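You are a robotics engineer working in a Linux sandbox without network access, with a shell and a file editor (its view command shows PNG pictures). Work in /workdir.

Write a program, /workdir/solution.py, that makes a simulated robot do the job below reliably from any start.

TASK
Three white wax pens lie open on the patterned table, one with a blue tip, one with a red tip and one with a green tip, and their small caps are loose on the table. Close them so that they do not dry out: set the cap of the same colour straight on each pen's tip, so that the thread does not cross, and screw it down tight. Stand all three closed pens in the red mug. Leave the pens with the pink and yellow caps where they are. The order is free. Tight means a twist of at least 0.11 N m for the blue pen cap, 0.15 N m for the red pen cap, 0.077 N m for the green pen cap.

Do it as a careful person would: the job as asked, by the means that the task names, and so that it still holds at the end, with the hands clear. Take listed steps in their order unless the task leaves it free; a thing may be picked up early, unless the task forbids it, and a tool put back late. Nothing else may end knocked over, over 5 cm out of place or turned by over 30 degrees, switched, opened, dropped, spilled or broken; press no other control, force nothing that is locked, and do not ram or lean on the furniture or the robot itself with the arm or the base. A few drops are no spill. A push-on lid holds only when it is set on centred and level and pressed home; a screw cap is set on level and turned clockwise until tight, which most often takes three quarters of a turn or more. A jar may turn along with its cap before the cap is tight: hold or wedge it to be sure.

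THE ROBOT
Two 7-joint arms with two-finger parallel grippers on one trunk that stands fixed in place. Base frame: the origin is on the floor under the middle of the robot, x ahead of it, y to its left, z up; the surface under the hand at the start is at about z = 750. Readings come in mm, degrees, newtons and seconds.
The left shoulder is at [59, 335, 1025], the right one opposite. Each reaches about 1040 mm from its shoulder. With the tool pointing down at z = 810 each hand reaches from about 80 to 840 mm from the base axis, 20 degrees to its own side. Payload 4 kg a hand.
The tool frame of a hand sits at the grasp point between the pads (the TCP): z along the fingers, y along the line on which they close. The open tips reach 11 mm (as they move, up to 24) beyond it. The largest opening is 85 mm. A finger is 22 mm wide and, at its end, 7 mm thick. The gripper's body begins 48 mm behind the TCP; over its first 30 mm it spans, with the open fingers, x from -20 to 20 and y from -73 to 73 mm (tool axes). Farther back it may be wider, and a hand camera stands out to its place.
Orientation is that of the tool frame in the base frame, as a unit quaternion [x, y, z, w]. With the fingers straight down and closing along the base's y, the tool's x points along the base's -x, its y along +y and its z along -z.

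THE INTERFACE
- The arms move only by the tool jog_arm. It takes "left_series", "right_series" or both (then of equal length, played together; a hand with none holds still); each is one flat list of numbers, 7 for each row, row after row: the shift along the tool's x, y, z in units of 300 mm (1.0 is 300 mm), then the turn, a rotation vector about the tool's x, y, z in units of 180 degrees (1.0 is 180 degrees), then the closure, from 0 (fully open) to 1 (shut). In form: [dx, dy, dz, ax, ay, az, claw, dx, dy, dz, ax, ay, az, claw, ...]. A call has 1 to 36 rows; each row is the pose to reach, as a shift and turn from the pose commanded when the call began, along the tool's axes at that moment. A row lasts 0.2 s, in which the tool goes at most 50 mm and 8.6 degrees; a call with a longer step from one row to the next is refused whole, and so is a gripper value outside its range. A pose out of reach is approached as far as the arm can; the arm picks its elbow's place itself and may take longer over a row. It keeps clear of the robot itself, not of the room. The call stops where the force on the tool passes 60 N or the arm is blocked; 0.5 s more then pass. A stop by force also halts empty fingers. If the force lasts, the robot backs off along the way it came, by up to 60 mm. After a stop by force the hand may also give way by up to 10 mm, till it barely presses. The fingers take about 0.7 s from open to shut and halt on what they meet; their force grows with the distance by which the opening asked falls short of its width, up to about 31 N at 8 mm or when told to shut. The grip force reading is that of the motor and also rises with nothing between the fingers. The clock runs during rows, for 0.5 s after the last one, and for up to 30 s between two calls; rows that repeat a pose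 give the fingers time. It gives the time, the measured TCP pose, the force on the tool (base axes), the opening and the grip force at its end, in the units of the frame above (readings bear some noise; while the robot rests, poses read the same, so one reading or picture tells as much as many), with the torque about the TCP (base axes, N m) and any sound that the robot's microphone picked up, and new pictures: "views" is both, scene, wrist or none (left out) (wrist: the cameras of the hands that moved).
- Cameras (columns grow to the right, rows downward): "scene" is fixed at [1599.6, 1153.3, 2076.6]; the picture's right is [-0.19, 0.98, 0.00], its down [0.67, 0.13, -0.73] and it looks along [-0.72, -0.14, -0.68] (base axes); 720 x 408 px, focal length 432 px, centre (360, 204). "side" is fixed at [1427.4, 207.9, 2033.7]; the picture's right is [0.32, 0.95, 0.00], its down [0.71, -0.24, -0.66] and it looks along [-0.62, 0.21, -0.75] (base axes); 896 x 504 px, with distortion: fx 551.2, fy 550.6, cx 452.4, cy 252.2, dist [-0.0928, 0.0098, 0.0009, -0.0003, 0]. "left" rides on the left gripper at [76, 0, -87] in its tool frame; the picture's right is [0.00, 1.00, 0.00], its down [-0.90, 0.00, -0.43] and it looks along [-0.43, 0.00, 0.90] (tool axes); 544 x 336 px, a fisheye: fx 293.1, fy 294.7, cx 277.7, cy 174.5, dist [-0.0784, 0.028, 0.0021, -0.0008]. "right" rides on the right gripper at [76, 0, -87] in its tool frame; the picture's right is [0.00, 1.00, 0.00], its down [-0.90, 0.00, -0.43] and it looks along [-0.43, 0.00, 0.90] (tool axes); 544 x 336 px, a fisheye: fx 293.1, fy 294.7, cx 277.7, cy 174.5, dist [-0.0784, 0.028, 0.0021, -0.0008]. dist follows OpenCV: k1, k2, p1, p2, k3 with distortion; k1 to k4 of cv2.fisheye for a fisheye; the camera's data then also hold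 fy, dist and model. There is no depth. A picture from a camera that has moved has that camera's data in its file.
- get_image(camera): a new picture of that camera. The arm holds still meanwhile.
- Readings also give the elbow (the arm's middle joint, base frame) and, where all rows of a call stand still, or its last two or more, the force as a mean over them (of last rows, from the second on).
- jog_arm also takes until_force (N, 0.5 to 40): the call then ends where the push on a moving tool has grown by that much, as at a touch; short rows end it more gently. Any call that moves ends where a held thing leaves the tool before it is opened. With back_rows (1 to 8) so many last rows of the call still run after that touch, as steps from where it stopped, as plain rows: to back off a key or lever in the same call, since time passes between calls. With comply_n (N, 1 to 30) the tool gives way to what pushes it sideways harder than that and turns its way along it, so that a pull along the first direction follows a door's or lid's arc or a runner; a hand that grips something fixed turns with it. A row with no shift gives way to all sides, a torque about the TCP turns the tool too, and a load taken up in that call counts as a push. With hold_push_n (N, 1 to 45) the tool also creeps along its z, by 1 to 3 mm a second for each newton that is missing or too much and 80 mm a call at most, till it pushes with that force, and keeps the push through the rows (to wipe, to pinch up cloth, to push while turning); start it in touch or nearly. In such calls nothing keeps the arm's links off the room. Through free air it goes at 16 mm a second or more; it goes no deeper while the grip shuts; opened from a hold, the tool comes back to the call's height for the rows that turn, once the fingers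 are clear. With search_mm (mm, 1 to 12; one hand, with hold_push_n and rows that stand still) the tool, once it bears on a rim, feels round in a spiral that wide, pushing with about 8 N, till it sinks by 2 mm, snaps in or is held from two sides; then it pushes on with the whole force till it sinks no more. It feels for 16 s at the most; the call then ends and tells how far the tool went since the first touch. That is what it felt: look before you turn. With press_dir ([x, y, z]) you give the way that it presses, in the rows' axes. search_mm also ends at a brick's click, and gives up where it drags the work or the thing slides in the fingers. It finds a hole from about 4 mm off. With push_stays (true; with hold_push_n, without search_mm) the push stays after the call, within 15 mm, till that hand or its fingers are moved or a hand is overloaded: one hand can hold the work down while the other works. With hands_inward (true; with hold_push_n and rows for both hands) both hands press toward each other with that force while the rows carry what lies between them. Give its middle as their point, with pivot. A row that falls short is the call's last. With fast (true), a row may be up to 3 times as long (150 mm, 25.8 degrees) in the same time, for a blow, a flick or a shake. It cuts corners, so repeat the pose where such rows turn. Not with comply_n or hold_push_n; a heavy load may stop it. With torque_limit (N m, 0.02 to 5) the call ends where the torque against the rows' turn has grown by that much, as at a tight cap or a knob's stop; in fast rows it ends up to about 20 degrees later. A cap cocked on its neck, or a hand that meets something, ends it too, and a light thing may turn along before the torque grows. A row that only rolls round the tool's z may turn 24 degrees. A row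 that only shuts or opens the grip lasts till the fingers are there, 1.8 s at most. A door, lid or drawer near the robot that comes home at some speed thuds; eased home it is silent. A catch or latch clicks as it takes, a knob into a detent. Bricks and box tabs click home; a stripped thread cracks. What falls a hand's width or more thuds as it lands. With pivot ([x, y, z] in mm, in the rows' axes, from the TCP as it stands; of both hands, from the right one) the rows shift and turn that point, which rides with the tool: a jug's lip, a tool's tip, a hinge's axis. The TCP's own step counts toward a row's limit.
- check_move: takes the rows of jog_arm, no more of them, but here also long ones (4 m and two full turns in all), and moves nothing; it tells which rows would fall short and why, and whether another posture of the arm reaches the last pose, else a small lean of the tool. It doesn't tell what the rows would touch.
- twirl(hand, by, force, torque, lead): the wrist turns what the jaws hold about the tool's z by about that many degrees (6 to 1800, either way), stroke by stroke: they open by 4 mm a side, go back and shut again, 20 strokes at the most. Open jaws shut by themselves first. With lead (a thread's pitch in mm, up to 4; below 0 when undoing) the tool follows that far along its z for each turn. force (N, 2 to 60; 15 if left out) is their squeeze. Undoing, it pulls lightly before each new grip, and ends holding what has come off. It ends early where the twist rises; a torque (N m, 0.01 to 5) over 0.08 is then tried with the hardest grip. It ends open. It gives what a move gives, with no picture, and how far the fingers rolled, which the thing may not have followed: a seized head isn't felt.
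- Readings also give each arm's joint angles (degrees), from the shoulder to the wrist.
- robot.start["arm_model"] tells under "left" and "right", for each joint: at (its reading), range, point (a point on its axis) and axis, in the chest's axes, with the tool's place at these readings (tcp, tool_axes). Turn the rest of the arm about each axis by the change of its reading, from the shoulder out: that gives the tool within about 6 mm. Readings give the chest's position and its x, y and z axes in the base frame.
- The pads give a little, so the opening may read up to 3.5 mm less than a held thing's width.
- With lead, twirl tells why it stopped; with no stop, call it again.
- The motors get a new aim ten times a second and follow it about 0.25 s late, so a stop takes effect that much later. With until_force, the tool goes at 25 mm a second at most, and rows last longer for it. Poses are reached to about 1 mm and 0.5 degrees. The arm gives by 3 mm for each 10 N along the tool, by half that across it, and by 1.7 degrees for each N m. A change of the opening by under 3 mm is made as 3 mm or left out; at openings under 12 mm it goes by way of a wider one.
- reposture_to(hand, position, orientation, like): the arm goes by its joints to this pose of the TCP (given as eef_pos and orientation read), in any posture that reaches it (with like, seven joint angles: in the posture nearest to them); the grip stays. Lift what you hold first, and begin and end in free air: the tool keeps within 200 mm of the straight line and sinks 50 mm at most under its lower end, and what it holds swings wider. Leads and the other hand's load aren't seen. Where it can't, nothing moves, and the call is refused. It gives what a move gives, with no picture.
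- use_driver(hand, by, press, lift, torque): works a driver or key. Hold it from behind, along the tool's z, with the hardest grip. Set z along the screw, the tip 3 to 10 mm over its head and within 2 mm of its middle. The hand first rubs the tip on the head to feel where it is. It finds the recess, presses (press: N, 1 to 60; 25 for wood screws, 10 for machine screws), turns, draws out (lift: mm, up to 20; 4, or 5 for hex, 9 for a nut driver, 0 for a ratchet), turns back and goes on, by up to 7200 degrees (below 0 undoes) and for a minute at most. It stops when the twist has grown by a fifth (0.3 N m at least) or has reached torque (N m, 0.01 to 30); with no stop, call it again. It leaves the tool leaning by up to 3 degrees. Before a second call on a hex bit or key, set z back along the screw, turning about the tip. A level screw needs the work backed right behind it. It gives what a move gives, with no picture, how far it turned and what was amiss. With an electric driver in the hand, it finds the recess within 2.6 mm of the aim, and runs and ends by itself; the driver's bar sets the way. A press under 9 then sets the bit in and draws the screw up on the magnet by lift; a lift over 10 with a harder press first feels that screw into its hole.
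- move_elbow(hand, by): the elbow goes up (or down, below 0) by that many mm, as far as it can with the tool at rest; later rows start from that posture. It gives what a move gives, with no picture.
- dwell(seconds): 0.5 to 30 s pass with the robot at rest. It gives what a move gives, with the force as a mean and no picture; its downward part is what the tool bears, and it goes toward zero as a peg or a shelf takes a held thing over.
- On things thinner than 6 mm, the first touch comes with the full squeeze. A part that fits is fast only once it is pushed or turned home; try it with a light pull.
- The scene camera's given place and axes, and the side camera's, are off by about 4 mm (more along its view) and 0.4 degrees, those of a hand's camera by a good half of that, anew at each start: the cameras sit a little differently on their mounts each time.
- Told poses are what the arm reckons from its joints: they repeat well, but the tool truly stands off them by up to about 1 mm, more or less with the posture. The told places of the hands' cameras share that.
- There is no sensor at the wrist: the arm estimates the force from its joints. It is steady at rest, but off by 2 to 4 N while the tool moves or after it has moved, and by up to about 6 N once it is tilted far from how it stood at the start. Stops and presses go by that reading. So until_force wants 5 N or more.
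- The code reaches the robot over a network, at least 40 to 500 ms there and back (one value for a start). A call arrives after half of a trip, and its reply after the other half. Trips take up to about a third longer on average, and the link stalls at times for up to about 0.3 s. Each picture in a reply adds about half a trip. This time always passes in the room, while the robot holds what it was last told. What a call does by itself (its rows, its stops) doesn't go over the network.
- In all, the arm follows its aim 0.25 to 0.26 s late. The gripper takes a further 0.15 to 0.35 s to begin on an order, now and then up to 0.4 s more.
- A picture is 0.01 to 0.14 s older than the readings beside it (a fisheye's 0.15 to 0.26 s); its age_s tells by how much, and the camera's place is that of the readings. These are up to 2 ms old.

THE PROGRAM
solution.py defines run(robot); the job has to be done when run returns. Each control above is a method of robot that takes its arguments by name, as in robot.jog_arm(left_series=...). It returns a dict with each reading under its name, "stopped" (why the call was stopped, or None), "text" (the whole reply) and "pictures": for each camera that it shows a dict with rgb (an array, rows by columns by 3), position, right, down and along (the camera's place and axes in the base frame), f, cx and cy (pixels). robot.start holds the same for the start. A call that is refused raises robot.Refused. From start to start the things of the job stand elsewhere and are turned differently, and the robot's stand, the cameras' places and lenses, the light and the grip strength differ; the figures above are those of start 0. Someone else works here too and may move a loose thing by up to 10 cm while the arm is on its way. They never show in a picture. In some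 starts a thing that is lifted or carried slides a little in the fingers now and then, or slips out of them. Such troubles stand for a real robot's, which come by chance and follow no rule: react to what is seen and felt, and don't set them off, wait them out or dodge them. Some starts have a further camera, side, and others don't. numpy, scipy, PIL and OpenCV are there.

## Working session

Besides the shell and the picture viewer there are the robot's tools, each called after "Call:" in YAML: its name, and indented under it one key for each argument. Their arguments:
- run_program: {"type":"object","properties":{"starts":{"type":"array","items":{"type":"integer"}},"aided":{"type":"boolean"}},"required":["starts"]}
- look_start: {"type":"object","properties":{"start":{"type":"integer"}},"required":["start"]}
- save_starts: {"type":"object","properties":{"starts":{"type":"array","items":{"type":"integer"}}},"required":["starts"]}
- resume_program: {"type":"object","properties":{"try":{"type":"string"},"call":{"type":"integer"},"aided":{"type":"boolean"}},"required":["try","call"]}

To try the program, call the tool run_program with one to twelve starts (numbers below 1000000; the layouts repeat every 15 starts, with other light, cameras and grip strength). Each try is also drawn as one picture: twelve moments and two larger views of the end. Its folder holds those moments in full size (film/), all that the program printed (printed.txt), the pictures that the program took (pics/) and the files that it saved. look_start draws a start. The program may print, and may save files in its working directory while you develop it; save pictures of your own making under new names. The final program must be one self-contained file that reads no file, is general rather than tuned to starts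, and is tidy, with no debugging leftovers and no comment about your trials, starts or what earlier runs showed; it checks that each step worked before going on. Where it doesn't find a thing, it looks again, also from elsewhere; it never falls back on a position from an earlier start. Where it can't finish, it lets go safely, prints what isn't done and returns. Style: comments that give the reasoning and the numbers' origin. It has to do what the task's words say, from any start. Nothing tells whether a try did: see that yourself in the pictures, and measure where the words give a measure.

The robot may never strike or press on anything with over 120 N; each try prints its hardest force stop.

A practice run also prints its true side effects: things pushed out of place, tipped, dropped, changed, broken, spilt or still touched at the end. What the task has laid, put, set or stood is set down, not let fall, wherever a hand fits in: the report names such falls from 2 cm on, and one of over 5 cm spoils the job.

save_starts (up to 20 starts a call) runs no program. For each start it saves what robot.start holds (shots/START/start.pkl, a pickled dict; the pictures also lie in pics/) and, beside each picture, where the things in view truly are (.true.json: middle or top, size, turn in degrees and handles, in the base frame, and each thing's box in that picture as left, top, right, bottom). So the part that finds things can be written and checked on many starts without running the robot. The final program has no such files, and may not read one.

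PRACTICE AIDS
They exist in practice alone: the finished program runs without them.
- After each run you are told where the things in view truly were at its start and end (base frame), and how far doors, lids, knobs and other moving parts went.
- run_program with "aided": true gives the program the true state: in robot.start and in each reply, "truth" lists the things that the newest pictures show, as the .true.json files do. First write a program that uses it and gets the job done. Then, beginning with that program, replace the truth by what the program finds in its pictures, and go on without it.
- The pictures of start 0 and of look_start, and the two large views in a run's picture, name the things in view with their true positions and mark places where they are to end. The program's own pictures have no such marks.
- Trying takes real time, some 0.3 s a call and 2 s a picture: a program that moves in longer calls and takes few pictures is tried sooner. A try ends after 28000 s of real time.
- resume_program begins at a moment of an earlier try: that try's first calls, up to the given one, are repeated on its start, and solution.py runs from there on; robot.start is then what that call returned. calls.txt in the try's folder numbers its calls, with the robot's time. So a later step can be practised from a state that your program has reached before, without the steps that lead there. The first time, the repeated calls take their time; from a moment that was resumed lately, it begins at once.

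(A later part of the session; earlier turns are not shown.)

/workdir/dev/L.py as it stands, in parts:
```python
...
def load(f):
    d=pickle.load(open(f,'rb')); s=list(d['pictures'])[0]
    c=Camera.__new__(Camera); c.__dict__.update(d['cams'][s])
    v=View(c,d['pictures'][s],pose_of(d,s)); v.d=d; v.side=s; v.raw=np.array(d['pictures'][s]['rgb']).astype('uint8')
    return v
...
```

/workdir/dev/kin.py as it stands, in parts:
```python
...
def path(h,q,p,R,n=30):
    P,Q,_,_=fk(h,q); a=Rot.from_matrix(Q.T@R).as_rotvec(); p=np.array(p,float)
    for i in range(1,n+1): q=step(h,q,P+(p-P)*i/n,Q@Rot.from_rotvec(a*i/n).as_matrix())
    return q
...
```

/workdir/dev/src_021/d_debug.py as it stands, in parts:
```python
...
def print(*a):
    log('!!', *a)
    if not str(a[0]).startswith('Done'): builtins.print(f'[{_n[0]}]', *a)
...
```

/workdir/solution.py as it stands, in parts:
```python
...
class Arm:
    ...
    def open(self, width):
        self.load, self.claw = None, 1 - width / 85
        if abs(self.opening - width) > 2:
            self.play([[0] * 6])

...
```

View /workdir/v/a.png

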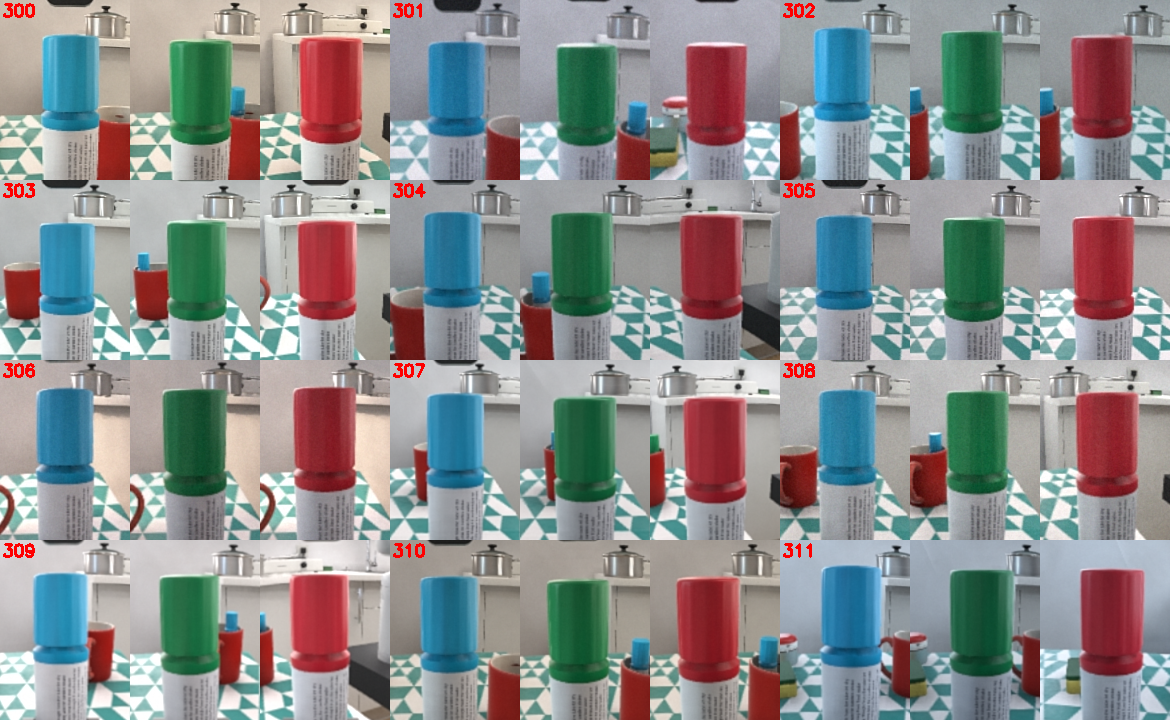

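Call:
run_program:
  starts: [312,313,314,4721,15838,27104,90212,333337,512345,640009,777781,999998]
  aided: false

```text
start 312: the program ran to its end; ended at 477 s after 232 calls; force stops 0; side effects: none; picture: runs/026_start312/film.png
truly, at the start (base frame, mm): blue wax pen middle [699.0, 63.0, 761.0], turned 110.0 degrees; mug top [385.0, -218.0, 757.0], turned -125.0 degrees; drying block middle [-87.0, 2068.0, 823.0], turned -104.0 degrees; red wax pen middle [385.0, 230.0, 761.0], turned -90.0 degrees; green wax pen middle [385.0, 30.0, 761.0], turned -90.0 degrees; mug middle [375.0, -233.0, 797.0], turned -125.0 degrees; blue pen cap middle [565.0, -90.0, 764.0], turned -90.0 degrees; sponge middle [570.0, -320.0, 766.0]; green pen cap middle [360.0, -70.0, 764.0], turned -90.0 degrees; dial middle [570.0, -450.0, 798.0], turned to 0.0 degrees (shut 0.0, open 355.0); red pen cap middle [360.0, 130.0, 764.0], turned -90.0 degrees; kitchen timer middle [570.0, -450.0, 767.0], turned -90.0 degrees; plain candle middle [679.0, 158.0, 761.0], turned 101.0 degrees; pink wax pen middle [610.0, 500.0, 761.0], turned 84.0 degrees; stained paper towel middle [678.0, 87.0, 750.0], its own corners [[796.0, 75.0, 750.0], [638.0, 198.0, 750.0], [561.0, 99.0, 750.0], [719.0, -24.0, 750.0]], 100% lying open; crumpled tissue middle [773.0, 10.0, 757.0]
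truly, at the end (base frame, mm): blue wax pen middle [400.0, -231.0, 812.0], turned -10.0 degrees; mug top [385.0, -218.0, 757.0], turned -125.0 degrees; drying block middle [-87.0, 2068.0, 823.0], turned -104.0 degrees; red wax pen middle [389.0, -197.0, 812.0], turned 80.0 degrees; green wax pen middle [365.0, -217.0, 812.0], turned -10.0 degrees; blue pen cap middle [400.0, -231.0, 858.0], turned 66.0 degrees; green pen cap middle [365.0, -217.0, 858.0], turned 67.0 degrees; red pen cap middle [389.0, -197.0, 858.0], turned 160.0 degrees; mug middle [375.0, -233.0, 797.0], turned -125.0 degrees; dial middle [570.0, -450.0, 798.0], turned to 0.0 degrees (shut 0.0, open 355.0); sponge middle [570.0, -320.0, 766.0]; kitchen timer middle [570.0, -450.0, 767.0], turned -90.0 degrees; pink wax pen middle [610.0, 500.0, 761.0], turned 84.0 degrees; pink pen cap middle [655.0, 496.0, 761.0], turned 84.0 degrees; plain candle middle [679.0, 158.0, 761.0], turned 101.0 degrees; yellow wax pen middle [645.0, 558.0, 761.0], turned 97.0 degrees
truly, parts that move: dial turns from 0 (shut) to 355 (open) degrees: 0 at the start, 0 to 0 on the way, 0 at the end
Done: the blue pen is closed tight and stands in the mug
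Done: the green pen is closed tight and stands in the mug
Done: the red pen is closed tight and stands in the mug

start 313: the program ran to its end; ended at 474 s after 231 calls; force stops 0; side effects: none; picture: runs/026_start313/film.png
truly, at the start (base frame, mm): blue wax pen middle [799.0, 13.0, 761.0], turned 110.0 degrees; mug top [468.0, -259.0, 757.0], turned 139.0 degrees; drying block middle [-86.0, 2006.0, 823.0], turned 6.0 degrees; red wax pen middle [485.0, 180.0, 761.0], turned -90.0 degrees; green wax pen middle [485.0, -20.0, 761.0], turned -90.0 degrees; mug middle [454.0, -247.0, 797.0], turned 139.0 degrees; red pen cap middle [460.0, 80.0, 764.0], turned -90.0 degrees; sponge middle [670.0, -370.0, 766.0]; dial middle [670.0, -500.0, 798.0], turned to 0.0 degrees (shut 0.0, open 355.0); green pen cap middle [460.0, -120.0, 764.0], turned -90.0 degrees; kitchen timer middle [670.0, -500.0, 767.0], turned -90.0 degrees; blue pen cap middle [665.0, -140.0, 764.0], turned -90.0 degrees; plain candle middle [779.0, 108.0, 761.0], turned 101.0 degrees; stained paper towel middle [778.0, 37.0, 750.0], its own corners [[896.0, 25.0, 750.0], [738.0, 148.0, 750.0], [661.0, 49.0, 750.0], [819.0, -74.0, 750.0]], 100% lying open; pink wax pen middle [710.0, 450.0, 761.0], turned 84.0 degrees; pink pen cap middle [755.0, 446.0, 761.0], turned 84.0 degrees
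truly, at the end (base frame, mm): blue wax pen middle [449.0, -261.0, 812.0], turned 1.0 degrees; mug top [468.0, -259.0, 757.0], turned 139.0 degrees; drying block middle [-86.0, 2006.0, 823.0], turned 6.0 degrees; red wax pen middle [474.0, -238.0, 812.0], turned -90.0 degrees; green wax pen middle [485.0, -270.0, 812.0], turned -10.0 degrees; blue pen cap middle [449.0, -261.0, 857.0], turned 62.0 degrees; green pen cap middle [485.0, -270.0, 858.0], turned 100.0 degrees; red pen cap middle [474.0, -238.0, 858.0], turned -12.0 degrees; mug middle [454.0, -247.0, 797.0], turned 139.0 degrees; sponge middle [670.0, -370.0, 766.0]; dial middle [670.0, -500.0, 798.0], turned to 0.0 degrees (shut 0.0, open 355.0); kitchen timer middle [670.0, -500.0, 767.0], turned -90.0 degrees; pink wax pen middle [710.0, 450.0, 761.0], turned 84.0 degrees
truly, parts that move: dial turns from 0 (shut) to 355 (open) degrees: 0 at the start, 0 to 0 on the way, 0 at the end
Done: the blue pen is closed tight and stands in the mug
Done: the green pen is closed tight and stands in the mug
Done: the red pen is closed tight and stands in the mug

start 314: the program ran to its end; ended at 484 s after 221 calls; force stops 0; side effects: none; picture: runs/026_start314/film.png
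truly, at the start (base frame, mm): blue wax pen middle [699.0, 63.0, 761.0], turned 110.0 degrees; mug top [670.0, -169.0, 757.0], turned -25.0 degrees; drying block middle [-191.0, 2048.0, 823.0], turned 33.0 degrees; red wax pen middle [385.0, 230.0, 761.0], turned -90.0 degrees; green wax pen middle [385.0, 30.0, 761.0], turned -90.0 degrees; pink wax pen middle [610.0, 500.0, 761.0], turned 84.0 degrees; pink pen cap middle [655.0, 496.0, 761.0], turned 84.0 degrees; cotton bud middle [721.0, 430.0, 752.0], turned 82.0 degrees; paper tissue middle [752.0, 356.0, 750.0], its own corners [[809.0, 402.0, 750.0], [689.0, 395.0, 750.0], [695.0, 310.0, 750.0], [814.0, 317.0, 750.0]], 100% lying open; plain candle middle [679.0, 158.0, 761.0], turned 101.0 degrees; yellow wax pen middle [645.0, 558.0, 761.0], turned 97.0 degrees; gold palette middle [781.0, 245.0, 756.0], turned -90.0 degrees; cotton bud middle [750.0, 480.0, 752.0], turned 106.0 degrees; green pen cap middle [360.0, -70.0, 764.0], turned -90.0 degrees; yellow pen cap middle [690.0, 564.0, 761.0], turned 97.0 degrees; stained paper towel middle [678.0, 87.0, 750.0], its own corners [[796.0, 75.0, 750.0], [638.0, 198.0, 750.0], [561.0, 99.0, 750.0], [719.0, -24.0, 750.0]], 100% lying open
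truly, at the end (base frame, mm): blue wax pen middle [689.0, -179.0, 812.0], turned 15.0 degrees; mug top [670.0, -169.0, 757.0], turned -25.0 degrees; drying block middle [-191.0, 2048.0, 823.0], turned 33.0 degrees; red wax pen middle [668.0, -148.0, 812.0], turned 105.0 degrees; green wax pen middle [652.0, -177.0, 812.0], turned 15.0 degrees; dial middle [570.0, -450.0, 798.0], turned to 0.0 degrees (shut 0.0, open 355.0); sponge middle [570.0, -320.0, 766.0]; kitchen timer middle [570.0, -450.0, 767.0], turned -90.0 degrees; green pen cap middle [652.0, -177.0, 858.0], turned 92.0 degrees; red pen cap middle [668.0, -148.0, 858.0], turned -166.0 degrees; blue pen cap middle [689.0, -179.0, 857.0], turned 78.0 degrees; pink wax pen middle [610.0, 500.0, 761.0], turned 84.0 degrees; mug middle [686.0, -177.0, 797.0], turned -25.0 degrees; pink pen cap middle [655.0, 496.0, 761.0], turned 84.0 degrees; plain candle middle [679.0, 158.0, 761.0], turned 101.0 degrees; yellow wax pen middle [645.0, 558.0, 761.0], turned 97.0 degrees
truly, parts that move: dial turns from 0 (shut) to 355 (open) degrees: 0 at the start, 0 to 0 on the way, 0 at the end
Done: the blue pen is closed tight and stands in the mug
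Done: the green pen is closed tight and stands in the mug
Done: the red pen is closed tight and stands in the mug

start 4721: the program ran to its end; ended at 534 s after 236 calls; force stops 0; side effects: none; picture: runs/026_start4721/film.png
truly, at the start (base frame, mm): blue wax pen middle [699.0, 63.0, 761.0], turned 110.0 degrees; mug top [336.0, -289.0, 757.0], turned -35.0 degrees; drying block middle [-141.0, 2073.0, 823.0], turned -87.0 degrees; red wax pen middle [385.0, 230.0, 761.0], turned -90.0 degrees; green wax pen middle [385.0, 30.0, 761.0], turned -90.0 degrees; blue pen cap middle [565.0, -90.0, 764.0], turned -90.0 degrees; sponge middle [570.0, -320.0, 766.0]; green pen cap middle [360.0, -70.0, 764.0], turned -90.0 degrees; mug middle [351.0, -299.0, 797.0], turned -35.0 degrees; red pen cap middle [360.0, 130.0, 764.0], turned -90.0 degrees; plain candle middle [679.0, 158.0, 761.0], turned 101.0 degrees; dial middle [570.0, -450.0, 798.0], turned to 0.0 degrees (shut 0.0, open 355.0); stained paper towel middle [678.0, 87.0, 750.0], its own corners [[796.0, 75.0, 750.0], [638.0, 198.0, 750.0], [561.0, 99.0, 750.0], [719.0, -24.0, 750.0]], 100% lying open; kitchen timer middle [570.0, -450.0, 767.0], turned -90.0 degrees; crumpled tissue middle [773.0, 10.0, 757.0]; smoked tumbler middle [830.0, -34.0, 791.0], turned -82.0 degrees
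truly, at the end (base frame, mm): blue wax pen middle [316.0, -291.0, 812.0], turned -10.0 degrees; mug top [336.0, -289.0, 757.0], turned -35.0 degrees; drying block middle [-141.0, 2073.0, 823.0], turned -87.0 degrees; red wax pen middle [343.0, -269.0, 812.0], turned -90.0 degrees; green wax pen middle [350.0, -304.0, 812.0], turned -10.0 degrees; green pen cap middle [350.0, -304.0, 858.0], turned 56.0 degrees; red pen cap middle [343.0, -269.0, 858.0], turned -9.0 degrees; blue pen cap middle [316.0, -291.0, 858.0], turned 67.0 degrees; mug middle [351.0, -299.0, 797.0], turned -35.0 degrees; dial middle [570.0, -450.0, 798.0], turned to 0.0 degrees (shut 0.0, open 355.0); sponge middle [570.0, -320.0, 766.0]; kitchen timer middle [570.0, -450.0, 767.0], turned -90.0 degrees; pink wax pen middle [610.0, 500.0, 761.0], turned 84.0 degrees; pink pen cap middle [655.0, 496.0, 761.0], turned 84.0 degrees; plain candle middle [679.0, 158.0, 761.0], turned 101.0 degrees; yellow wax pen middle [645.0, 558.0, 761.0], turned 97.0 degrees
truly, parts that move: dial turns from 0 (shut) to 355 (open) degrees: 0 at the start, 0 to 0 on the way, 0 at the end
Done: the blue pen is closed tight and stands in the mug
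Done: the green pen is closed tight and stands in the mug
Done: the red pen is closed tight and stands in the mug

start 15838: the program ran to its end; ended at 553 s after 276 calls; force stops 0; side effects: none; picture: runs/026_start15838/film.png
truly, at the start (base frame, mm): blue wax pen middle [799.0, 13.0, 761.0], turned 110.0 degrees; mug top [468.0, -259.0, 757.0], turned 139.0 degrees; drying block middle [-86.0, 2006.0, 823.0], turned 6.0 degrees; red wax pen middle [485.0, 180.0, 761.0], turned -90.0 degrees; green wax pen middle [485.0, -20.0, 761.0], turned -90.0 degrees; mug middle [454.0, -247.0, 797.0], turned 139.0 degrees; red pen cap middle [460.0, 80.0, 764.0], turned -90.0 degrees; green pen cap middle [460.0, -120.0, 764.0], turned -90.0 degrees; sponge middle [670.0, -370.0, 766.0]; blue pen cap middle [665.0, -140.0, 764.0], turned -90.0 degrees; plain candle middle [779.0, 108.0, 761.0], turned 101.0 degrees; dial middle [670.0, -500.0, 798.0], turned to 0.0 degrees (shut 0.0, open 355.0); stained paper towel middle [778.0, 37.0, 750.0], its own corners [[896.0, 25.0, 750.0], [738.0, 148.0, 750.0], [661.0, 49.0, 750.0], [819.0, -74.0, 750.0]], 100% lying open; pink wax pen middle [710.0, 450.0, 761.0], turned 84.0 degrees; kitchen timer middle [670.0, -500.0, 767.0], turned -90.0 degrees; pink pen cap middle [755.0, 446.0, 761.0], turned 84.0 degrees
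truly, at the end (base frame, mm): blue wax pen middle [450.0, -260.0, 812.0], turned -10.0 degrees; mug top [468.0, -259.0, 757.0], turned 139.0 degrees; drying block middle [-86.0, 2006.0, 823.0], turned 6.0 degrees; red wax pen middle [478.0, -239.0, 812.0], turned -91.0 degrees; green wax pen middle [486.0, -272.0, 812.0], turned -10.0 degrees; blue pen cap middle [450.0, -260.0, 858.0], turned 67.0 degrees; green pen cap middle [486.0, -272.0, 858.0], turned 63.0 degrees; red pen cap middle [478.0, -239.0, 858.0], turned -34.0 degrees; mug middle [454.0, -247.0, 797.0], turned 139.0 degrees; sponge middle [670.0, -370.0, 766.0]; dial middle [670.0, -500.0, 798.0], turned to 0.0 degrees (shut 0.0, open 355.0); kitchen timer middle [670.0, -500.0, 767.0], turned -90.0 degrees; pink wax pen middle [710.0, 450.0, 761.0], turned 84.0 degrees
truly, parts that move: dial turns from 0 (shut) to 355 (open) degrees: 0 at the start, 0 to 0 on the way, 0 at the end
Trouble: the green cap slipped out of the right hand
Done: the blue pen is closed tight and stands in the mug
Done: the green pen is closed tight and stands in the mug
Done: the red pen is closed tight and stands in the mug

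start 27104: the program ran to its end; ended at 538 s after 220 calls; force stops 0; side effects: none; picture: runs/026_start27104/film.png
truly, at the start (base frame, mm): blue wax pen middle [699.0, 63.0, 761.0], turned 110.0 degrees; mug top [670.0, -169.0, 757.0], turned -25.0 degrees; drying block middle [-191.0, 2048.0, 823.0], turned 33.0 degrees; red wax pen middle [385.0, 230.0, 761.0], turned -90.0 degrees; green wax pen middle [385.0, 30.0, 761.0], turned -90.0 degrees; red pen cap middle [360.0, 130.0, 764.0], turned -90.0 degrees; green pen cap middle [360.0, -70.0, 764.0], turned -90.0 degrees; blue pen cap middle [565.0, -90.0, 764.0], turned -90.0 degrees; plain candle middle [679.0, 158.0, 761.0], turned 101.0 degrees; mug middle [686.0, -177.0, 797.0], turned -25.0 degrees; sponge middle [570.0, -320.0, 766.0]; pink wax pen middle [610.0, 500.0, 761.0], turned 84.0 degrees; stained paper towel middle [678.0, 87.0, 750.0], its own corners [[796.0, 75.0, 750.0], [638.0, 198.0, 750.0], [561.0, 99.0, 750.0], [719.0, -24.0, 750.0]], 100% lying open; pink pen cap middle [655.0, 496.0, 761.0], turned 84.0 degrees; paper tissue middle [752.0, 356.0, 750.0], its own corners [[809.0, 402.0, 750.0], [689.0, 395.0, 750.0], [695.0, 310.0, 750.0], [814.0, 317.0, 750.0]], 100% lying open; cotton bud middle [721.0, 430.0, 752.0], turned 82.0 degrees
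truly, at the end (base frame, mm): blue wax pen middle [689.0, -178.0, 812.0], turned 15.0 degrees; mug top [670.0, -169.0, 757.0], turned -25.0 degrees; drying block middle [-191.0, 2048.0, 823.0], turned 33.0 degrees; red wax pen middle [669.0, -147.0, 812.0], turned -74.0 degrees; green wax pen middle [652.0, -179.0, 812.0], turned 15.0 degrees; dial middle [570.0, -450.0, 798.0], turned to 0.0 degrees (shut 0.0, open 355.0); sponge middle [570.0, -320.0, 766.0]; kitchen timer middle [570.0, -450.0, 767.0], turned -90.0 degrees; green pen cap middle [652.0, -179.0, 858.0], turned 93.0 degrees; red pen cap middle [669.0, -147.0, 858.0], turned 5.0 degrees; blue pen cap middle [689.0, -178.0, 857.0], turned 91.0 degrees; pink wax pen middle [610.0, 500.0, 761.0], turned 84.0 degrees; mug middle [686.0, -177.0, 797.0], turned -25.0 degrees; pink pen cap middle [655.0, 496.0, 761.0], turned 84.0 degrees; plain candle middle [679.0, 156.0, 761.0], turned 102.0 degrees; yellow wax pen middle [645.0, 558.0, 761.0], turned 97.0 degrees
truly, parts that move: dial turns from 0 (shut) to 355 (open) degrees: 0 at the start, 0 to 0 on the way, 0 at the end
Done: the blue pen is closed tight and stands in the mug
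Done: the green pen is closed tight and stands in the mug
Done: the red pen is closed tight and stands in the mug

start 90212: the program ran to its end; ended at 647 s after 273 calls; force stops 0; side effects: none; picture: runs/026_start90212/film.png
truly, at the start (base frame, mm): blue wax pen middle [749.0, 13.0, 761.0], turned 110.0 degrees; mug top [556.0, -224.0, 757.0], turned -16.0 degrees; drying block middle [-115.0, 2008.0, 823.0], turned -16.0 degrees; red wax pen middle [435.0, 180.0, 761.0], turned -90.0 degrees; green wax pen middle [435.0, -20.0, 761.0], turned -90.0 degrees; mug middle [573.0, -229.0, 797.0], turned -16.0 degrees; red pen cap middle [410.0, 80.0, 764.0], turned -90.0 degrees; green pen cap middle [410.0, -120.0, 764.0], turned -90.0 degrees; blue pen cap middle [615.0, -140.0, 764.0], turned -90.0 degrees; plain candle middle [729.0, 108.0, 761.0], turned 101.0 degrees; sponge middle [620.0, -370.0, 766.0]; stained paper towel middle [728.0, 37.0, 750.0], its own corners [[846.0, 25.0, 750.0], [688.0, 148.0, 750.0], [611.0, 49.0, 750.0], [769.0, -74.0, 750.0]], 100% lying open; dial middle [620.0, -500.0, 798.0], turned to 0.0 degrees (shut 0.0, open 355.0); pink wax pen middle [660.0, 450.0, 761.0], turned 84.0 degrees; gold palette middle [831.0, 195.0, 756.0], turned -90.0 degrees; paper tissue middle [802.0, 306.0, 750.0], its own corners [[859.0, 352.0, 750.0], [739.0, 345.0, 750.0], [745.0, 260.0, 750.0], [864.0, 267.0, 750.0]], 100% lying open
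truly, at the end (base frame, mm): blue wax pen middle [573.0, -236.0, 812.0], turned 5.0 degrees; mug top [556.0, -224.0, 757.0], turned -16.0 degrees; drying block middle [-115.0, 2008.0, 823.0], turned -16.0 degrees; red wax pen middle [558.0, -202.0, 812.0], turned 90.0 degrees; green wax pen middle [536.0, -226.0, 812.0], turned 0.0 degrees; green pen cap middle [536.0, -226.0, 858.0], turned -130.0 degrees; blue pen cap middle [573.0, -236.0, 857.0], turned 164.0 degrees; red pen cap middle [558.0, -202.0, 857.0], turned 165.0 degrees; mug middle [573.0, -229.0, 797.0], turned -16.0 degrees; sponge middle [620.0, -370.0, 766.0]; dial middle [620.0, -500.0, 798.0], turned to 0.0 degrees (shut 0.0, open 355.0); kitchen timer middle [620.0, -500.0, 767.0], turned -90.0 degrees; pink wax pen middle [660.0, 450.0, 761.0], turned 84.0 degrees; pink pen cap middle [705.0, 446.0, 761.0], turned 84.0 degrees; short candle middle [650.0, 562.0, 761.0], turned 101.0 degrees; yellow wax pen middle [695.0, 508.0, 761.0], turned 97.0 degrees
truly, parts that move: dial turns from 0 (shut) to 355 (open) degrees: 0 at the start, 0 to 0 on the way, 0 at the end
Trouble: the green cap slipped out of the right hand
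Done: the blue pen is closed tight and stands in the mug
Done: the green pen is closed tight and stands in the mug
Done: the red pen is closed tight and stands in the mug

start 333337: the program ran to its end; ended at 486 s after 222 calls; force stops 0; side effects: none; picture: runs/026_start333337/film.png
truly, at the start (base frame, mm): blue wax pen middle [799.0, 14.0, 761.0], turned 110.0 degrees; mug top [476.0, -366.0, 757.0], turned -65.0 degrees; drying block middle [102.0, 1991.0, 823.0], turned -77.0 degrees; red wax pen middle [485.0, 180.0, 761.0], turned -90.0 degrees; green wax pen middle [485.0, -20.0, 761.0], turned -90.0 degrees; mug middle [484.0, -382.0, 797.0], turned -65.0 degrees; red pen cap middle [460.0, 80.0, 764.0], turned -90.0 degrees; green pen cap middle [460.0, -120.0, 764.0], turned -90.0 degrees; sponge middle [670.0, -370.0, 766.0]; blue pen cap middle [665.0, -140.0, 764.0], turned -90.0 degrees; dial middle [670.0, -500.0, 798.0], turned to 0.0 degrees (shut 0.0, open 355.0); kitchen timer middle [670.0, -500.0, 767.0], turned -90.0 degrees; plain candle middle [779.0, 109.0, 761.0], turned 101.0 degrees; stained paper towel middle [778.0, 37.0, 750.0], its own corners [[895.0, 25.0, 750.0], [738.0, 148.0, 750.0], [661.0, 49.0, 750.0], [819.0, -74.0, 750.0]], 100% lying open; pink wax pen middle [710.0, 451.0, 761.0], turned 84.0 degrees; gold palette middle [881.0, 196.0, 756.0], turned -90.0 degrees
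truly, at the end (base frame, mm): blue wax pen middle [492.0, -378.0, 812.0], turned 13.0 degrees; mug top [476.0, -366.0, 757.0], turned -65.0 degrees; drying block middle [102.0, 1991.0, 823.0], turned -77.0 degrees; red wax pen middle [480.0, -346.0, 812.0], turned -90.0 degrees; green wax pen middle [455.0, -369.0, 812.0], turned 0.0 degrees; green pen cap middle [455.0, -369.0, 858.0], turned 78.0 degrees; red pen cap middle [480.0, -346.0, 858.0], turned -14.0 degrees; blue pen cap middle [492.0, -378.0, 858.0], turned 76.0 degrees; mug middle [484.0, -382.0, 797.0], turned -65.0 degrees; sponge middle [670.0, -370.0, 766.0]; dial middle [670.0, -500.0, 798.0], turned to 0.0 degrees (shut 0.0, open 355.0); kitchen timer middle [670.0, -500.0, 767.0], turned -90.0 degrees; pink wax pen middle [710.0, 451.0, 761.0], turned 84.0 degrees
truly, parts that move: dial turns from 0 (shut) to 355 (open) degrees: 0 at the start, 0 to 0 on the way, 0 at the end
Done: the blue pen is closed tight and stands in the mug
Done: the green pen is closed tight and stands in the mug
Done: the red pen is closed tight and stands in the mug

start 512345: the program ran to its end; ended at 517 s after 220 calls; force stops 0; side effects: none; picture: runs/026_start512345/film.png
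truly, at the start (base frame, mm): blue wax pen middle [749.0, 13.0, 761.0], turned 110.0 degrees; mug top [711.0, -251.0, 757.0], turned 75.0 degrees; drying block middle [-51.0, 1990.0, 823.0], turned -82.0 degrees; red wax pen middle [435.0, 180.0, 761.0], turned -90.0 degrees; green wax pen middle [435.0, -20.0, 761.0], turned -90.0 degrees; red pen cap middle [410.0, 80.0, 764.0], turned -90.0 degrees; green pen cap middle [410.0, -120.0, 764.0], turned -90.0 degrees; sponge middle [620.0, -370.0, 766.0]; blue pen cap middle [615.0, -140.0, 764.0], turned -90.0 degrees; mug middle [716.0, -234.0, 797.0], turned 75.0 degrees; dial middle [620.0, -500.0, 798.0], turned to 0.0 degrees (shut 0.0, open 355.0); plain candle middle [729.0, 108.0, 761.0], turned 101.0 degrees; kitchen timer middle [620.0, -500.0, 767.0], turned -90.0 degrees; stained paper towel middle [728.0, 37.0, 750.0], its own corners [[846.0, 25.0, 750.0], [688.0, 148.0, 750.0], [611.0, 49.0, 750.0], [769.0, -74.0, 750.0]], 100% lying open
truly, at the end (base frame, mm): blue wax pen middle [695.0, -266.0, 812.0], turned 34.0 degrees; mug top [711.0, -251.0, 757.0], turned 75.0 degrees; drying block middle [-51.0, 1990.0, 823.0], turned -82.0 degrees; red wax pen middle [708.0, -230.0, 812.0], turned 110.0 degrees; green wax pen middle [731.0, -261.0, 812.0], turned 30.0 degrees; sponge middle [620.0, -370.0, 766.0]; blue pen cap middle [695.0, -266.0, 858.0], turned 104.0 degrees; dial middle [620.0, -500.0, 798.0], turned to 0.0 degrees (shut 0.0, open 355.0); red pen cap middle [708.0, -230.0, 857.0], turned -174.0 degrees; kitchen timer middle [620.0, -500.0, 767.0], turned -90.0 degrees; green pen cap middle [731.0, -261.0, 858.0], turned 106.0 degrees; pink wax pen middle [660.0, 450.0, 761.0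], turned 84.0 degrees; mug middle [716.0, -234.0, 797.0], turned 75.0 degrees; pink pen cap middle [705.0, 446.0, 761.0], turned 84.0 degrees; short candle middle [650.0, 562.0, 761.0], turned 101.0 degrees; yellow wax pen middle [695.0, 508.0, 761.0], turned 97.0 degrees
truly, parts that move: dial turns from 0 (shut) to 355 (open) degrees: 0 at the start, 0 to 0 on the way, 0 at the end; kitchen scale tare button slides from 0 (shut) to 2 (open) mm: -0 at the start, -0 to -0 on the way, -0 at the end
Done: the blue pen is closed tight and stands in the mug
Done: the green pen is closed tight and stands in the mug
Done: the red pen is closed tight and stands in the mug

start 640009: the program ran to its end; ended at 463 s after 227 calls; force stops 0; side effects: none; picture: runs/026_start640009/film.png
truly, at the start (base frame, mm): blue wax pen middle [749.0, 13.0, 761.0], turned 110.0 degrees; mug top [496.0, -186.0, 757.0], turned 12.0 degrees; drying block middle [63.0, 2007.0, 823.0], turned -13.0 degrees; red wax pen middle [435.0, 180.0, 761.0], turned -90.0 degrees; green wax pen middle [435.0, -20.0, 761.0], turned -90.0 degrees; mug middle [513.0, -182.0, 797.0], turned 12.0 degrees; green pen cap middle [410.0, -120.0, 764.0], turned -90.0 degrees; blue pen cap middle [615.0, -140.0, 764.0], turned -90.0 degrees; red pen cap middle [410.0, 80.0, 764.0], turned -90.0 degrees; sponge middle [620.0, -370.0, 766.0]; plain candle middle [729.0, 108.0, 761.0], turned 101.0 degrees; pink wax pen middle [660.0, 450.0, 761.0], turned 84.0 degrees; dial middle [620.0, -500.0, 798.0], turned to 0.0 degrees (shut 0.0, open 355.0); kitchen timer middle [620.0, -500.0, 767.0], turned -90.0 degrees; pink pen cap middle [705.0, 446.0, 761.0], turned 84.0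 degrees; stained paper towel middle [728.0, 37.0, 750.0], its own corners [[846.0, 25.0, 750.0], [688.0, 148.0, 750.0], [611.0, 49.0, 750.0], [769.0, -74.0, 750.0]], 100% lying open
truly, at the end (base frame, mm): blue wax pen middle [510.0, -200.0, 812.0], turned -11.0 degrees; mug top [496.0, -186.0, 757.0], turned 12.0 degrees; drying block middle [63.0, 2007.0, 823.0], turned -13.0 degrees; red wax pen middle [503.0, -165.0, 812.0], turned -90.0 degrees; green wax pen middle [474.0, -186.0, 812.0], turned -10.0 degrees; green pen cap middle [474.0, -186.0, 858.0], turned 81.0 degrees; blue pen cap middle [510.0, -200.0, 857.0], turned -178.0 degrees; red pen cap middle [503.0, -165.0, 858.0], turned -10.0 degrees; mug middle [513.0, -182.0, 797.0], turned 12.0 degrees; sponge middle [620.0, -370.0, 766.0]; dial middle [620.0, -500.0, 798.0], turned to 0.0 degrees (shut 0.0, open 355.0); kitchen timer middle [620.0, -500.0, 767.0], turned -90.0 degrees; pink wax pen middle [660.0, 450.0, 761.0], turned 84.0 degrees; pink pen cap middle [705.0, 446.0, 761.0], turned 84.0 degrees; short candle middle [650.0, 562.0, 761.0], turned 101.0 degrees; yellow wax pen middle [695.0, 508.0, 761.0], turned 97.0 degrees
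truly, parts that move: dial turns from 0 (shut) to 355 (open) degrees: 0 at the start, 0 to 0 on the way, 0 at the end
Done: the blue pen is closed tight and stands in the mug
Done: the green pen is closed tight and stands in the mug
Done: the red pen is closed tight and stands in the mug

start 777781: the program ran to its end; ended at 477 s after 227 calls; force stops 0; side effects: none; picture: runs/026_start777781/film.png
truly, at the start (base frame, mm): blue wax pen middle [749.0, 114.0, 761.0], turned 110.0 degrees; mug top [386.0, -154.0, 757.0], turned 125.0 degrees; drying block middle [-174.0, 2096.0, 823.0], turned -70.0 degrees; red wax pen middle [435.0, 280.0, 761.0], turned -90.0 degrees; green wax pen middle [435.0, 80.0, 761.0], turned -90.0 degrees; mug middle [376.0, -139.0, 797.0], turned 125.0 degrees; sponge middle [620.0, -270.0, 766.0]; blue pen cap middle [615.0, -40.0, 764.0], turned -90.0 degrees; green pen cap middle [410.0, -20.0, 764.0], turned -90.0 degrees; dial middle [620.0, -400.0, 798.0], turned to 0.0 degrees (shut 0.0, open 355.0); red pen cap middle [410.0, 180.0, 764.0], turned -90.0 degrees; kitchen timer middle [620.0, -400.0, 767.0], turned -90.0 degrees; plain candle middle [729.0, 209.0, 761.0], turned 101.0 degrees; pink wax pen middle [660.0, 551.0, 761.0], turned 84.0 degrees; pink pen cap middle [704.0, 546.0, 761.0], turned 84.0 degrees; cotton bud middle [771.0, 480.0, 752.0], turned 82.0 degrees
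truly, at the end (base frame, mm): blue wax pen middle [401.0, -169.0, 812.0], turned -9.0 degrees; mug top [386.0, -154.0, 757.0], turned 125.0 degrees; drying block middle [-174.0, 2096.0, 823.0], turned -70.0 degrees; red wax pen middle [388.0, -133.0, 812.0], turned -90.0 degrees; green wax pen middle [365.0, -155.0, 812.0], turned -10.0 degrees; blue pen cap middle [401.0, -169.0, 857.0], turned 65.0 degrees; green pen cap middle [365.0, -155.0, 857.0], turned 110.0 degrees; red pen cap middle [388.0, -133.0, 858.0], turned -31.0 degrees; mug middle [376.0, -139.0, 797.0], turned 125.0 degrees; dial middle [620.0, -400.0, 798.0], turned to 0.0 degrees (shut 0.0, open 355.0); sponge middle [620.0, -270.0, 766.0]; kitchen timer middle [620.0, -400.0, 767.0], turned -90.0 degrees; pink wax pen middle [660.0, 551.0, 761.0], turned 84.0 degrees; plain candle middle [733.0, 195.0, 761.0], turned 109.0 degrees
truly, parts that move: dial turns from 0 (shut) to 355 (open) degrees: 0 at the start, 0 to 0 on the way, 0 at the end
Done: the blue pen is closed tight and stands in the mug
Done: the green pen is closed tight and stands in the mug
Done: the red pen is closed tight and stands in the mug

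start 999998: the program ran to its end; ended at 1572 s after 454 calls; force stops 0; side effects: none; picture: runs/026_start999998/film.png
truly, at the start (base frame, mm): blue wax pen middle [799.0, 13.0, 761.0], turned 110.0 degrees; mug top [533.0, -347.0, 757.0], turned 71.0 degrees; drying block middle [12.0, 2020.0, 823.0], turned -110.0 degrees; red wax pen middle [485.0, 180.0, 761.0], turned -90.0 degrees; green wax pen middle [485.0, -20.0, 761.0], turned -90.0 degrees; mug middle [539.0, -330.0, 797.0], turned 71.0 degrees; green pen cap middle [460.0, -120.0, 764.0], turned -90.0 degrees; red pen cap middle [460.0, 80.0, 764.0], turned -90.0 degrees; blue pen cap middle [665.0, -140.0, 764.0], turned -90.0 degrees; sponge middle [670.0, -370.0, 766.0]; plain candle middle [779.0, 108.0, 761.0], turned 101.0 degrees; dial middle [670.0, -500.0, 798.0], turned to 0.0 degrees (shut 0.0, open 355.0); kitchen timer middle [670.0, -500.0, 767.0], turned -90.0 degrees; stained paper towel middle [778.0, 37.0, 750.0], its own corners [[896.0, 25.0, 750.0], [738.0, 148.0, 750.0], [661.0, 49.0, 750.0], [819.0, -74.0, 750.0]], 100% lying open; pink wax pen middle [710.0, 450.0, 761.0], turned 84.0 degrees; pink pen cap middle [755.0, 446.0, 761.0], turned 84.0 degrees
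truly, at the end (base frame, mm): blue wax pen middle [534.0, -326.0, 812.0], turned -57.0 degrees; mug top [533.0, -347.0, 757.0], turned 71.0 degrees; drying block middle [12.0, 2020.0, 823.0], turned -110.0 degrees; red wax pen middle [549.0, -361.0, 812.0], turned 5.0 degrees; green wax pen middle [514.0, -354.0, 812.0], turned 5.0 degrees; green pen cap middle [514.0, -354.0, 858.0], turned 83.0 degrees; blue pen cap middle [534.0, -326.0, 857.0], turned -123.0 degrees; red pen cap middle [549.0, -361.0, 858.0], turned 142.0 degrees; mug middle [539.0, -330.0, 797.0], turned 71.0 degrees; sponge middle [670.0, -370.0, 766.0]; dial middle [670.0, -500.0, 798.0], turned to 0.0 degrees (shut 0.0, open 355.0); kitchen timer middle [670.0, -500.0, 767.0], turned -90.0 degrees; pink wax pen middle [710.0, 450.0, 761.0], turned 84.0 degrees
truly, parts that move: dial turns from 0 (shut) to 355 (open) degrees: 0 at the start, 0 to 0 on the way, 0 at the end
Trouble: the blue cap slipped out of the right hand
Trouble: the looks at the blue cap do not agree
Trouble: the looks at the blue cap do not agree
Trouble: the looks at the blue cap do not agree
Trouble: the looks at the blue cap do not agree
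Trouble: the looks at the blue cap do not agree
Trouble: the looks at the blue cap do not agree
Trouble: the looks at the blue cap do not agree
Trouble: the blue cap slipped out of the right hand
Done: the blue pen is closed tight and stands in the mug
Done: the green pen is closed tight and stands in the mug
Done: the red pen is closed tight and stands in the mug
```

```bash
cd /workdir && cp solution.py dev/solution_026.py && cp -r src dev/src_026 && awk '{printf "%s:%s ", $1, substr($4,1,3)}' runs/026_start999998/calls.txt | cut -c1-2600; echo; python3 - <<'E'
import glob,os,cv2,numpy as np,json
d='runs/026_start999998'
P=[p for p in sorted(glob.glob(d+'/pics/*.png')) if not os.path.basename(p).startswith('000')]
print(len(P))
ims=[]
for p in P[4:24]:
    j=json.load(open(p[:-3]+'json'))
    print(os.path.basename(p),np.round(j['position']),np.round(j['along'],2))
    im=cv2.resize(cv2.imread(p),(326,202),interpolation=cv2.INTER_AREA);cv2.putText(im,os.path.basename(p),(2,16),0,0.55,(0,0,255),2);ims.append(im)
cv2.imwrite('v/a.png',np.vstack([np.hstack(ims[i:i+4]) for i in range(0,20,4)]))
E
```

```text
1:rep 2:get 3:rep 4:get 5:rep 6:get 7:rep 8:get 9:rep 10:get 11:jog 12:jog 13:get 14:jog 15:jog 16:jog 17:jog 18:rep 19:jog 20:rep 21:get 22:jog 23:jog 24:get 25:jog 26:jog 27:jog 28:jog 29:dwe 30:jog 31:jog 32:jog 33:get 34:rep 35:jog 36:get 37:jog 38:rep 39:get 40:rep 41:get 42:rep 43:get 44:rep 45:get 46:rep 47:get 48:rep 49:get 50:rep 51:get 52:rep 53:get 54:dwe 55:jog 56:jog 57:rep 58:get 59:rep 60:get 61:rep 62:get 63:rep 64:get 65:rep 66:get 67:rep 68:get 69:rep 70:get 71:rep 72:get 73:dwe 74:jog 75:rep 76:get 77:rep 78:get 79:rep 80:get 81:rep 82:get 83:rep 84:get 85:rep 86:get 87:rep 88:get 89:rep 90:get 91:dwe 92:jog 93:rep 94:get 95:rep 96:get 97:rep 98:get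 99:rep 100:get 101:rep 102:get 103:rep 104:get 105:rep 106:get 107:rep 108:get 109:dwe 110:jog 111:rep 112:get 113:rep 114:get 115:rep 116:get 117:rep 118:get 119:rep 120:get 121:rep 122:get 123:rep 124:get 125:rep 126:get 127:dwe 128:jog 129:rep 130:get 131:rep 132:get 133:rep 134:get 135:rep 136:get 137:rep 138:get 139:rep 140:get 141:rep 142:get 143:rep 144:get 145:dwe 146:jog 147:rep 148:get 149:rep 150:get 151:rep 152:get 153:rep 154:get 155:rep 156:get 157:rep 158:get 159:rep 160:get 161:rep 162:get 163:dwe 164:jog 165:jog 166:rep 167:jog 168:jog 169:jog 170:jog 171:rep 172:jog 173:rep 174:get 175:jog 176:get 177:jog 178:jog 179:jog 180:jog 181:rep 182:jog 183:rep 184:get 185:jog 186:get 187:jog 188:jog 189:jog 190:jog 191:get 192:rep 193:jog 194:jog 195:get 196:jog 197:get 198:get 199:jog 200:get 201:get 202:jog 203:get 204:get 205:jog 206:get 207:get 208:jog 209:jog 210:jog 211:twi 212:jog 213:jog 214:jog 215:get 216:get 217:jog 218:rep 219:jog 220:jog 221:get 222:jog 223:jog 224:jog 225:get 226:get 227:jog 228:jog 229:jog 230:jog 231:jog 232:get 233:jog 234:jog 235:jog 236:jog 237:jog 238:rep 239:jog 240:rep 241:get 242:rep 243:get 244:jog 245:jog 246:get 247:jog 248:jog 249:jog 250:jog 251:rep 252:jog 253:rep 254:get 255:jog 256:jog 257:get 258:jog 259:jog 260:jog 261:jog 262:get 263:rep 264:jog 265:jog 266:get 267:jog 268:get 269:jog 270:get 271:get 272:jog 273:get 274:get 275:jog 276:get 277:get 278:jog 279:get 280:get 281:jog 282:jog 283:jog 284:twi 285:jog 286:jog 287:jog 288:get 289:get 290:jog 291:rep 292:jog 293:jog 294:get 295:jog 296:jog 297:jog 298:get 299:get 300:jog 301:jog 302:jog 303:jog 304:jog 305:get 306:jog 307:jog 308:jog 309:jog 310:jog 311:rep 312:jog 313:rep 314:get 315:rep 316:get 317:jog 318:jog 319:get 320:jog 321:jog 322:jog 323:jog 324:rep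 325:jog 326:rep 327:get 328:jog 329:rep 330:get 331:jog 332:jog 333:get 334:jog 335:jog 336:jog 337:jog 338:jog 339:

141
013_left.png [ 797.   87. 1039.] [-0.21 -0.32 -0.92]
017_left.png [822.  67. 928.] [-0.21 -0.32 -0.93]
028_right.png [ 589. -141. 1032.] [ 0.43  0.   -0.9 ]
032_right.png [ 590. -140.  925.] [ 0.43 -0.   -0.9 ]
044_left.png [487. 377. 957.] [-0.08 -0.9  -0.44]
047_right.png [ 586. -142. 1097.] [ 0.42 -0.11 -0.9 ]
052_right.png [ 459.   -9. 1054.] [ 0.4  -0.4  -0.82]
055_right.png [ 525. -153. 1032.] [ 0.43  0.   -0.9 ]
058_right.png [ 460.  -10. 1054.] [ 0.4  -0.4  -0.82]
061_right.png [ 525. -153. 1032.] [ 0.43  0.   -0.9 ]
064_right.png [ 460.  -10. 1054.] [ 0.4  -0.4  -0.83]
067_right.png [ 525. -153. 1032.] [ 0.43 -0.   -0.9 ]
070_right.png [ 460.  -10. 1054.] [ 0.4  -0.4  -0.83]
073_right.png [ 526. -153. 1032.] [ 0.43 -0.   -0.9 ]
079_right.png [ 459.  -10. 1054.] [ 0.4  -0.4  -0.82]
082_right.png [ 527. -134. 1032.] [ 0.41 -0.11 -0.9 ]
085_right.png [ 460.  -10. 1054.] [ 0.4  -0.4  -0.82]
088_right.png [ 528. -134. 1032.] [ 0.41 -0.11 -0.9 ]
091_right.png [ 460.  -10. 1054.] [ 0.4  -0.4  -0.82]
093_right.png [ 528. -134. 1032.] [ 0.41 -0.11 -0.9 ]
```

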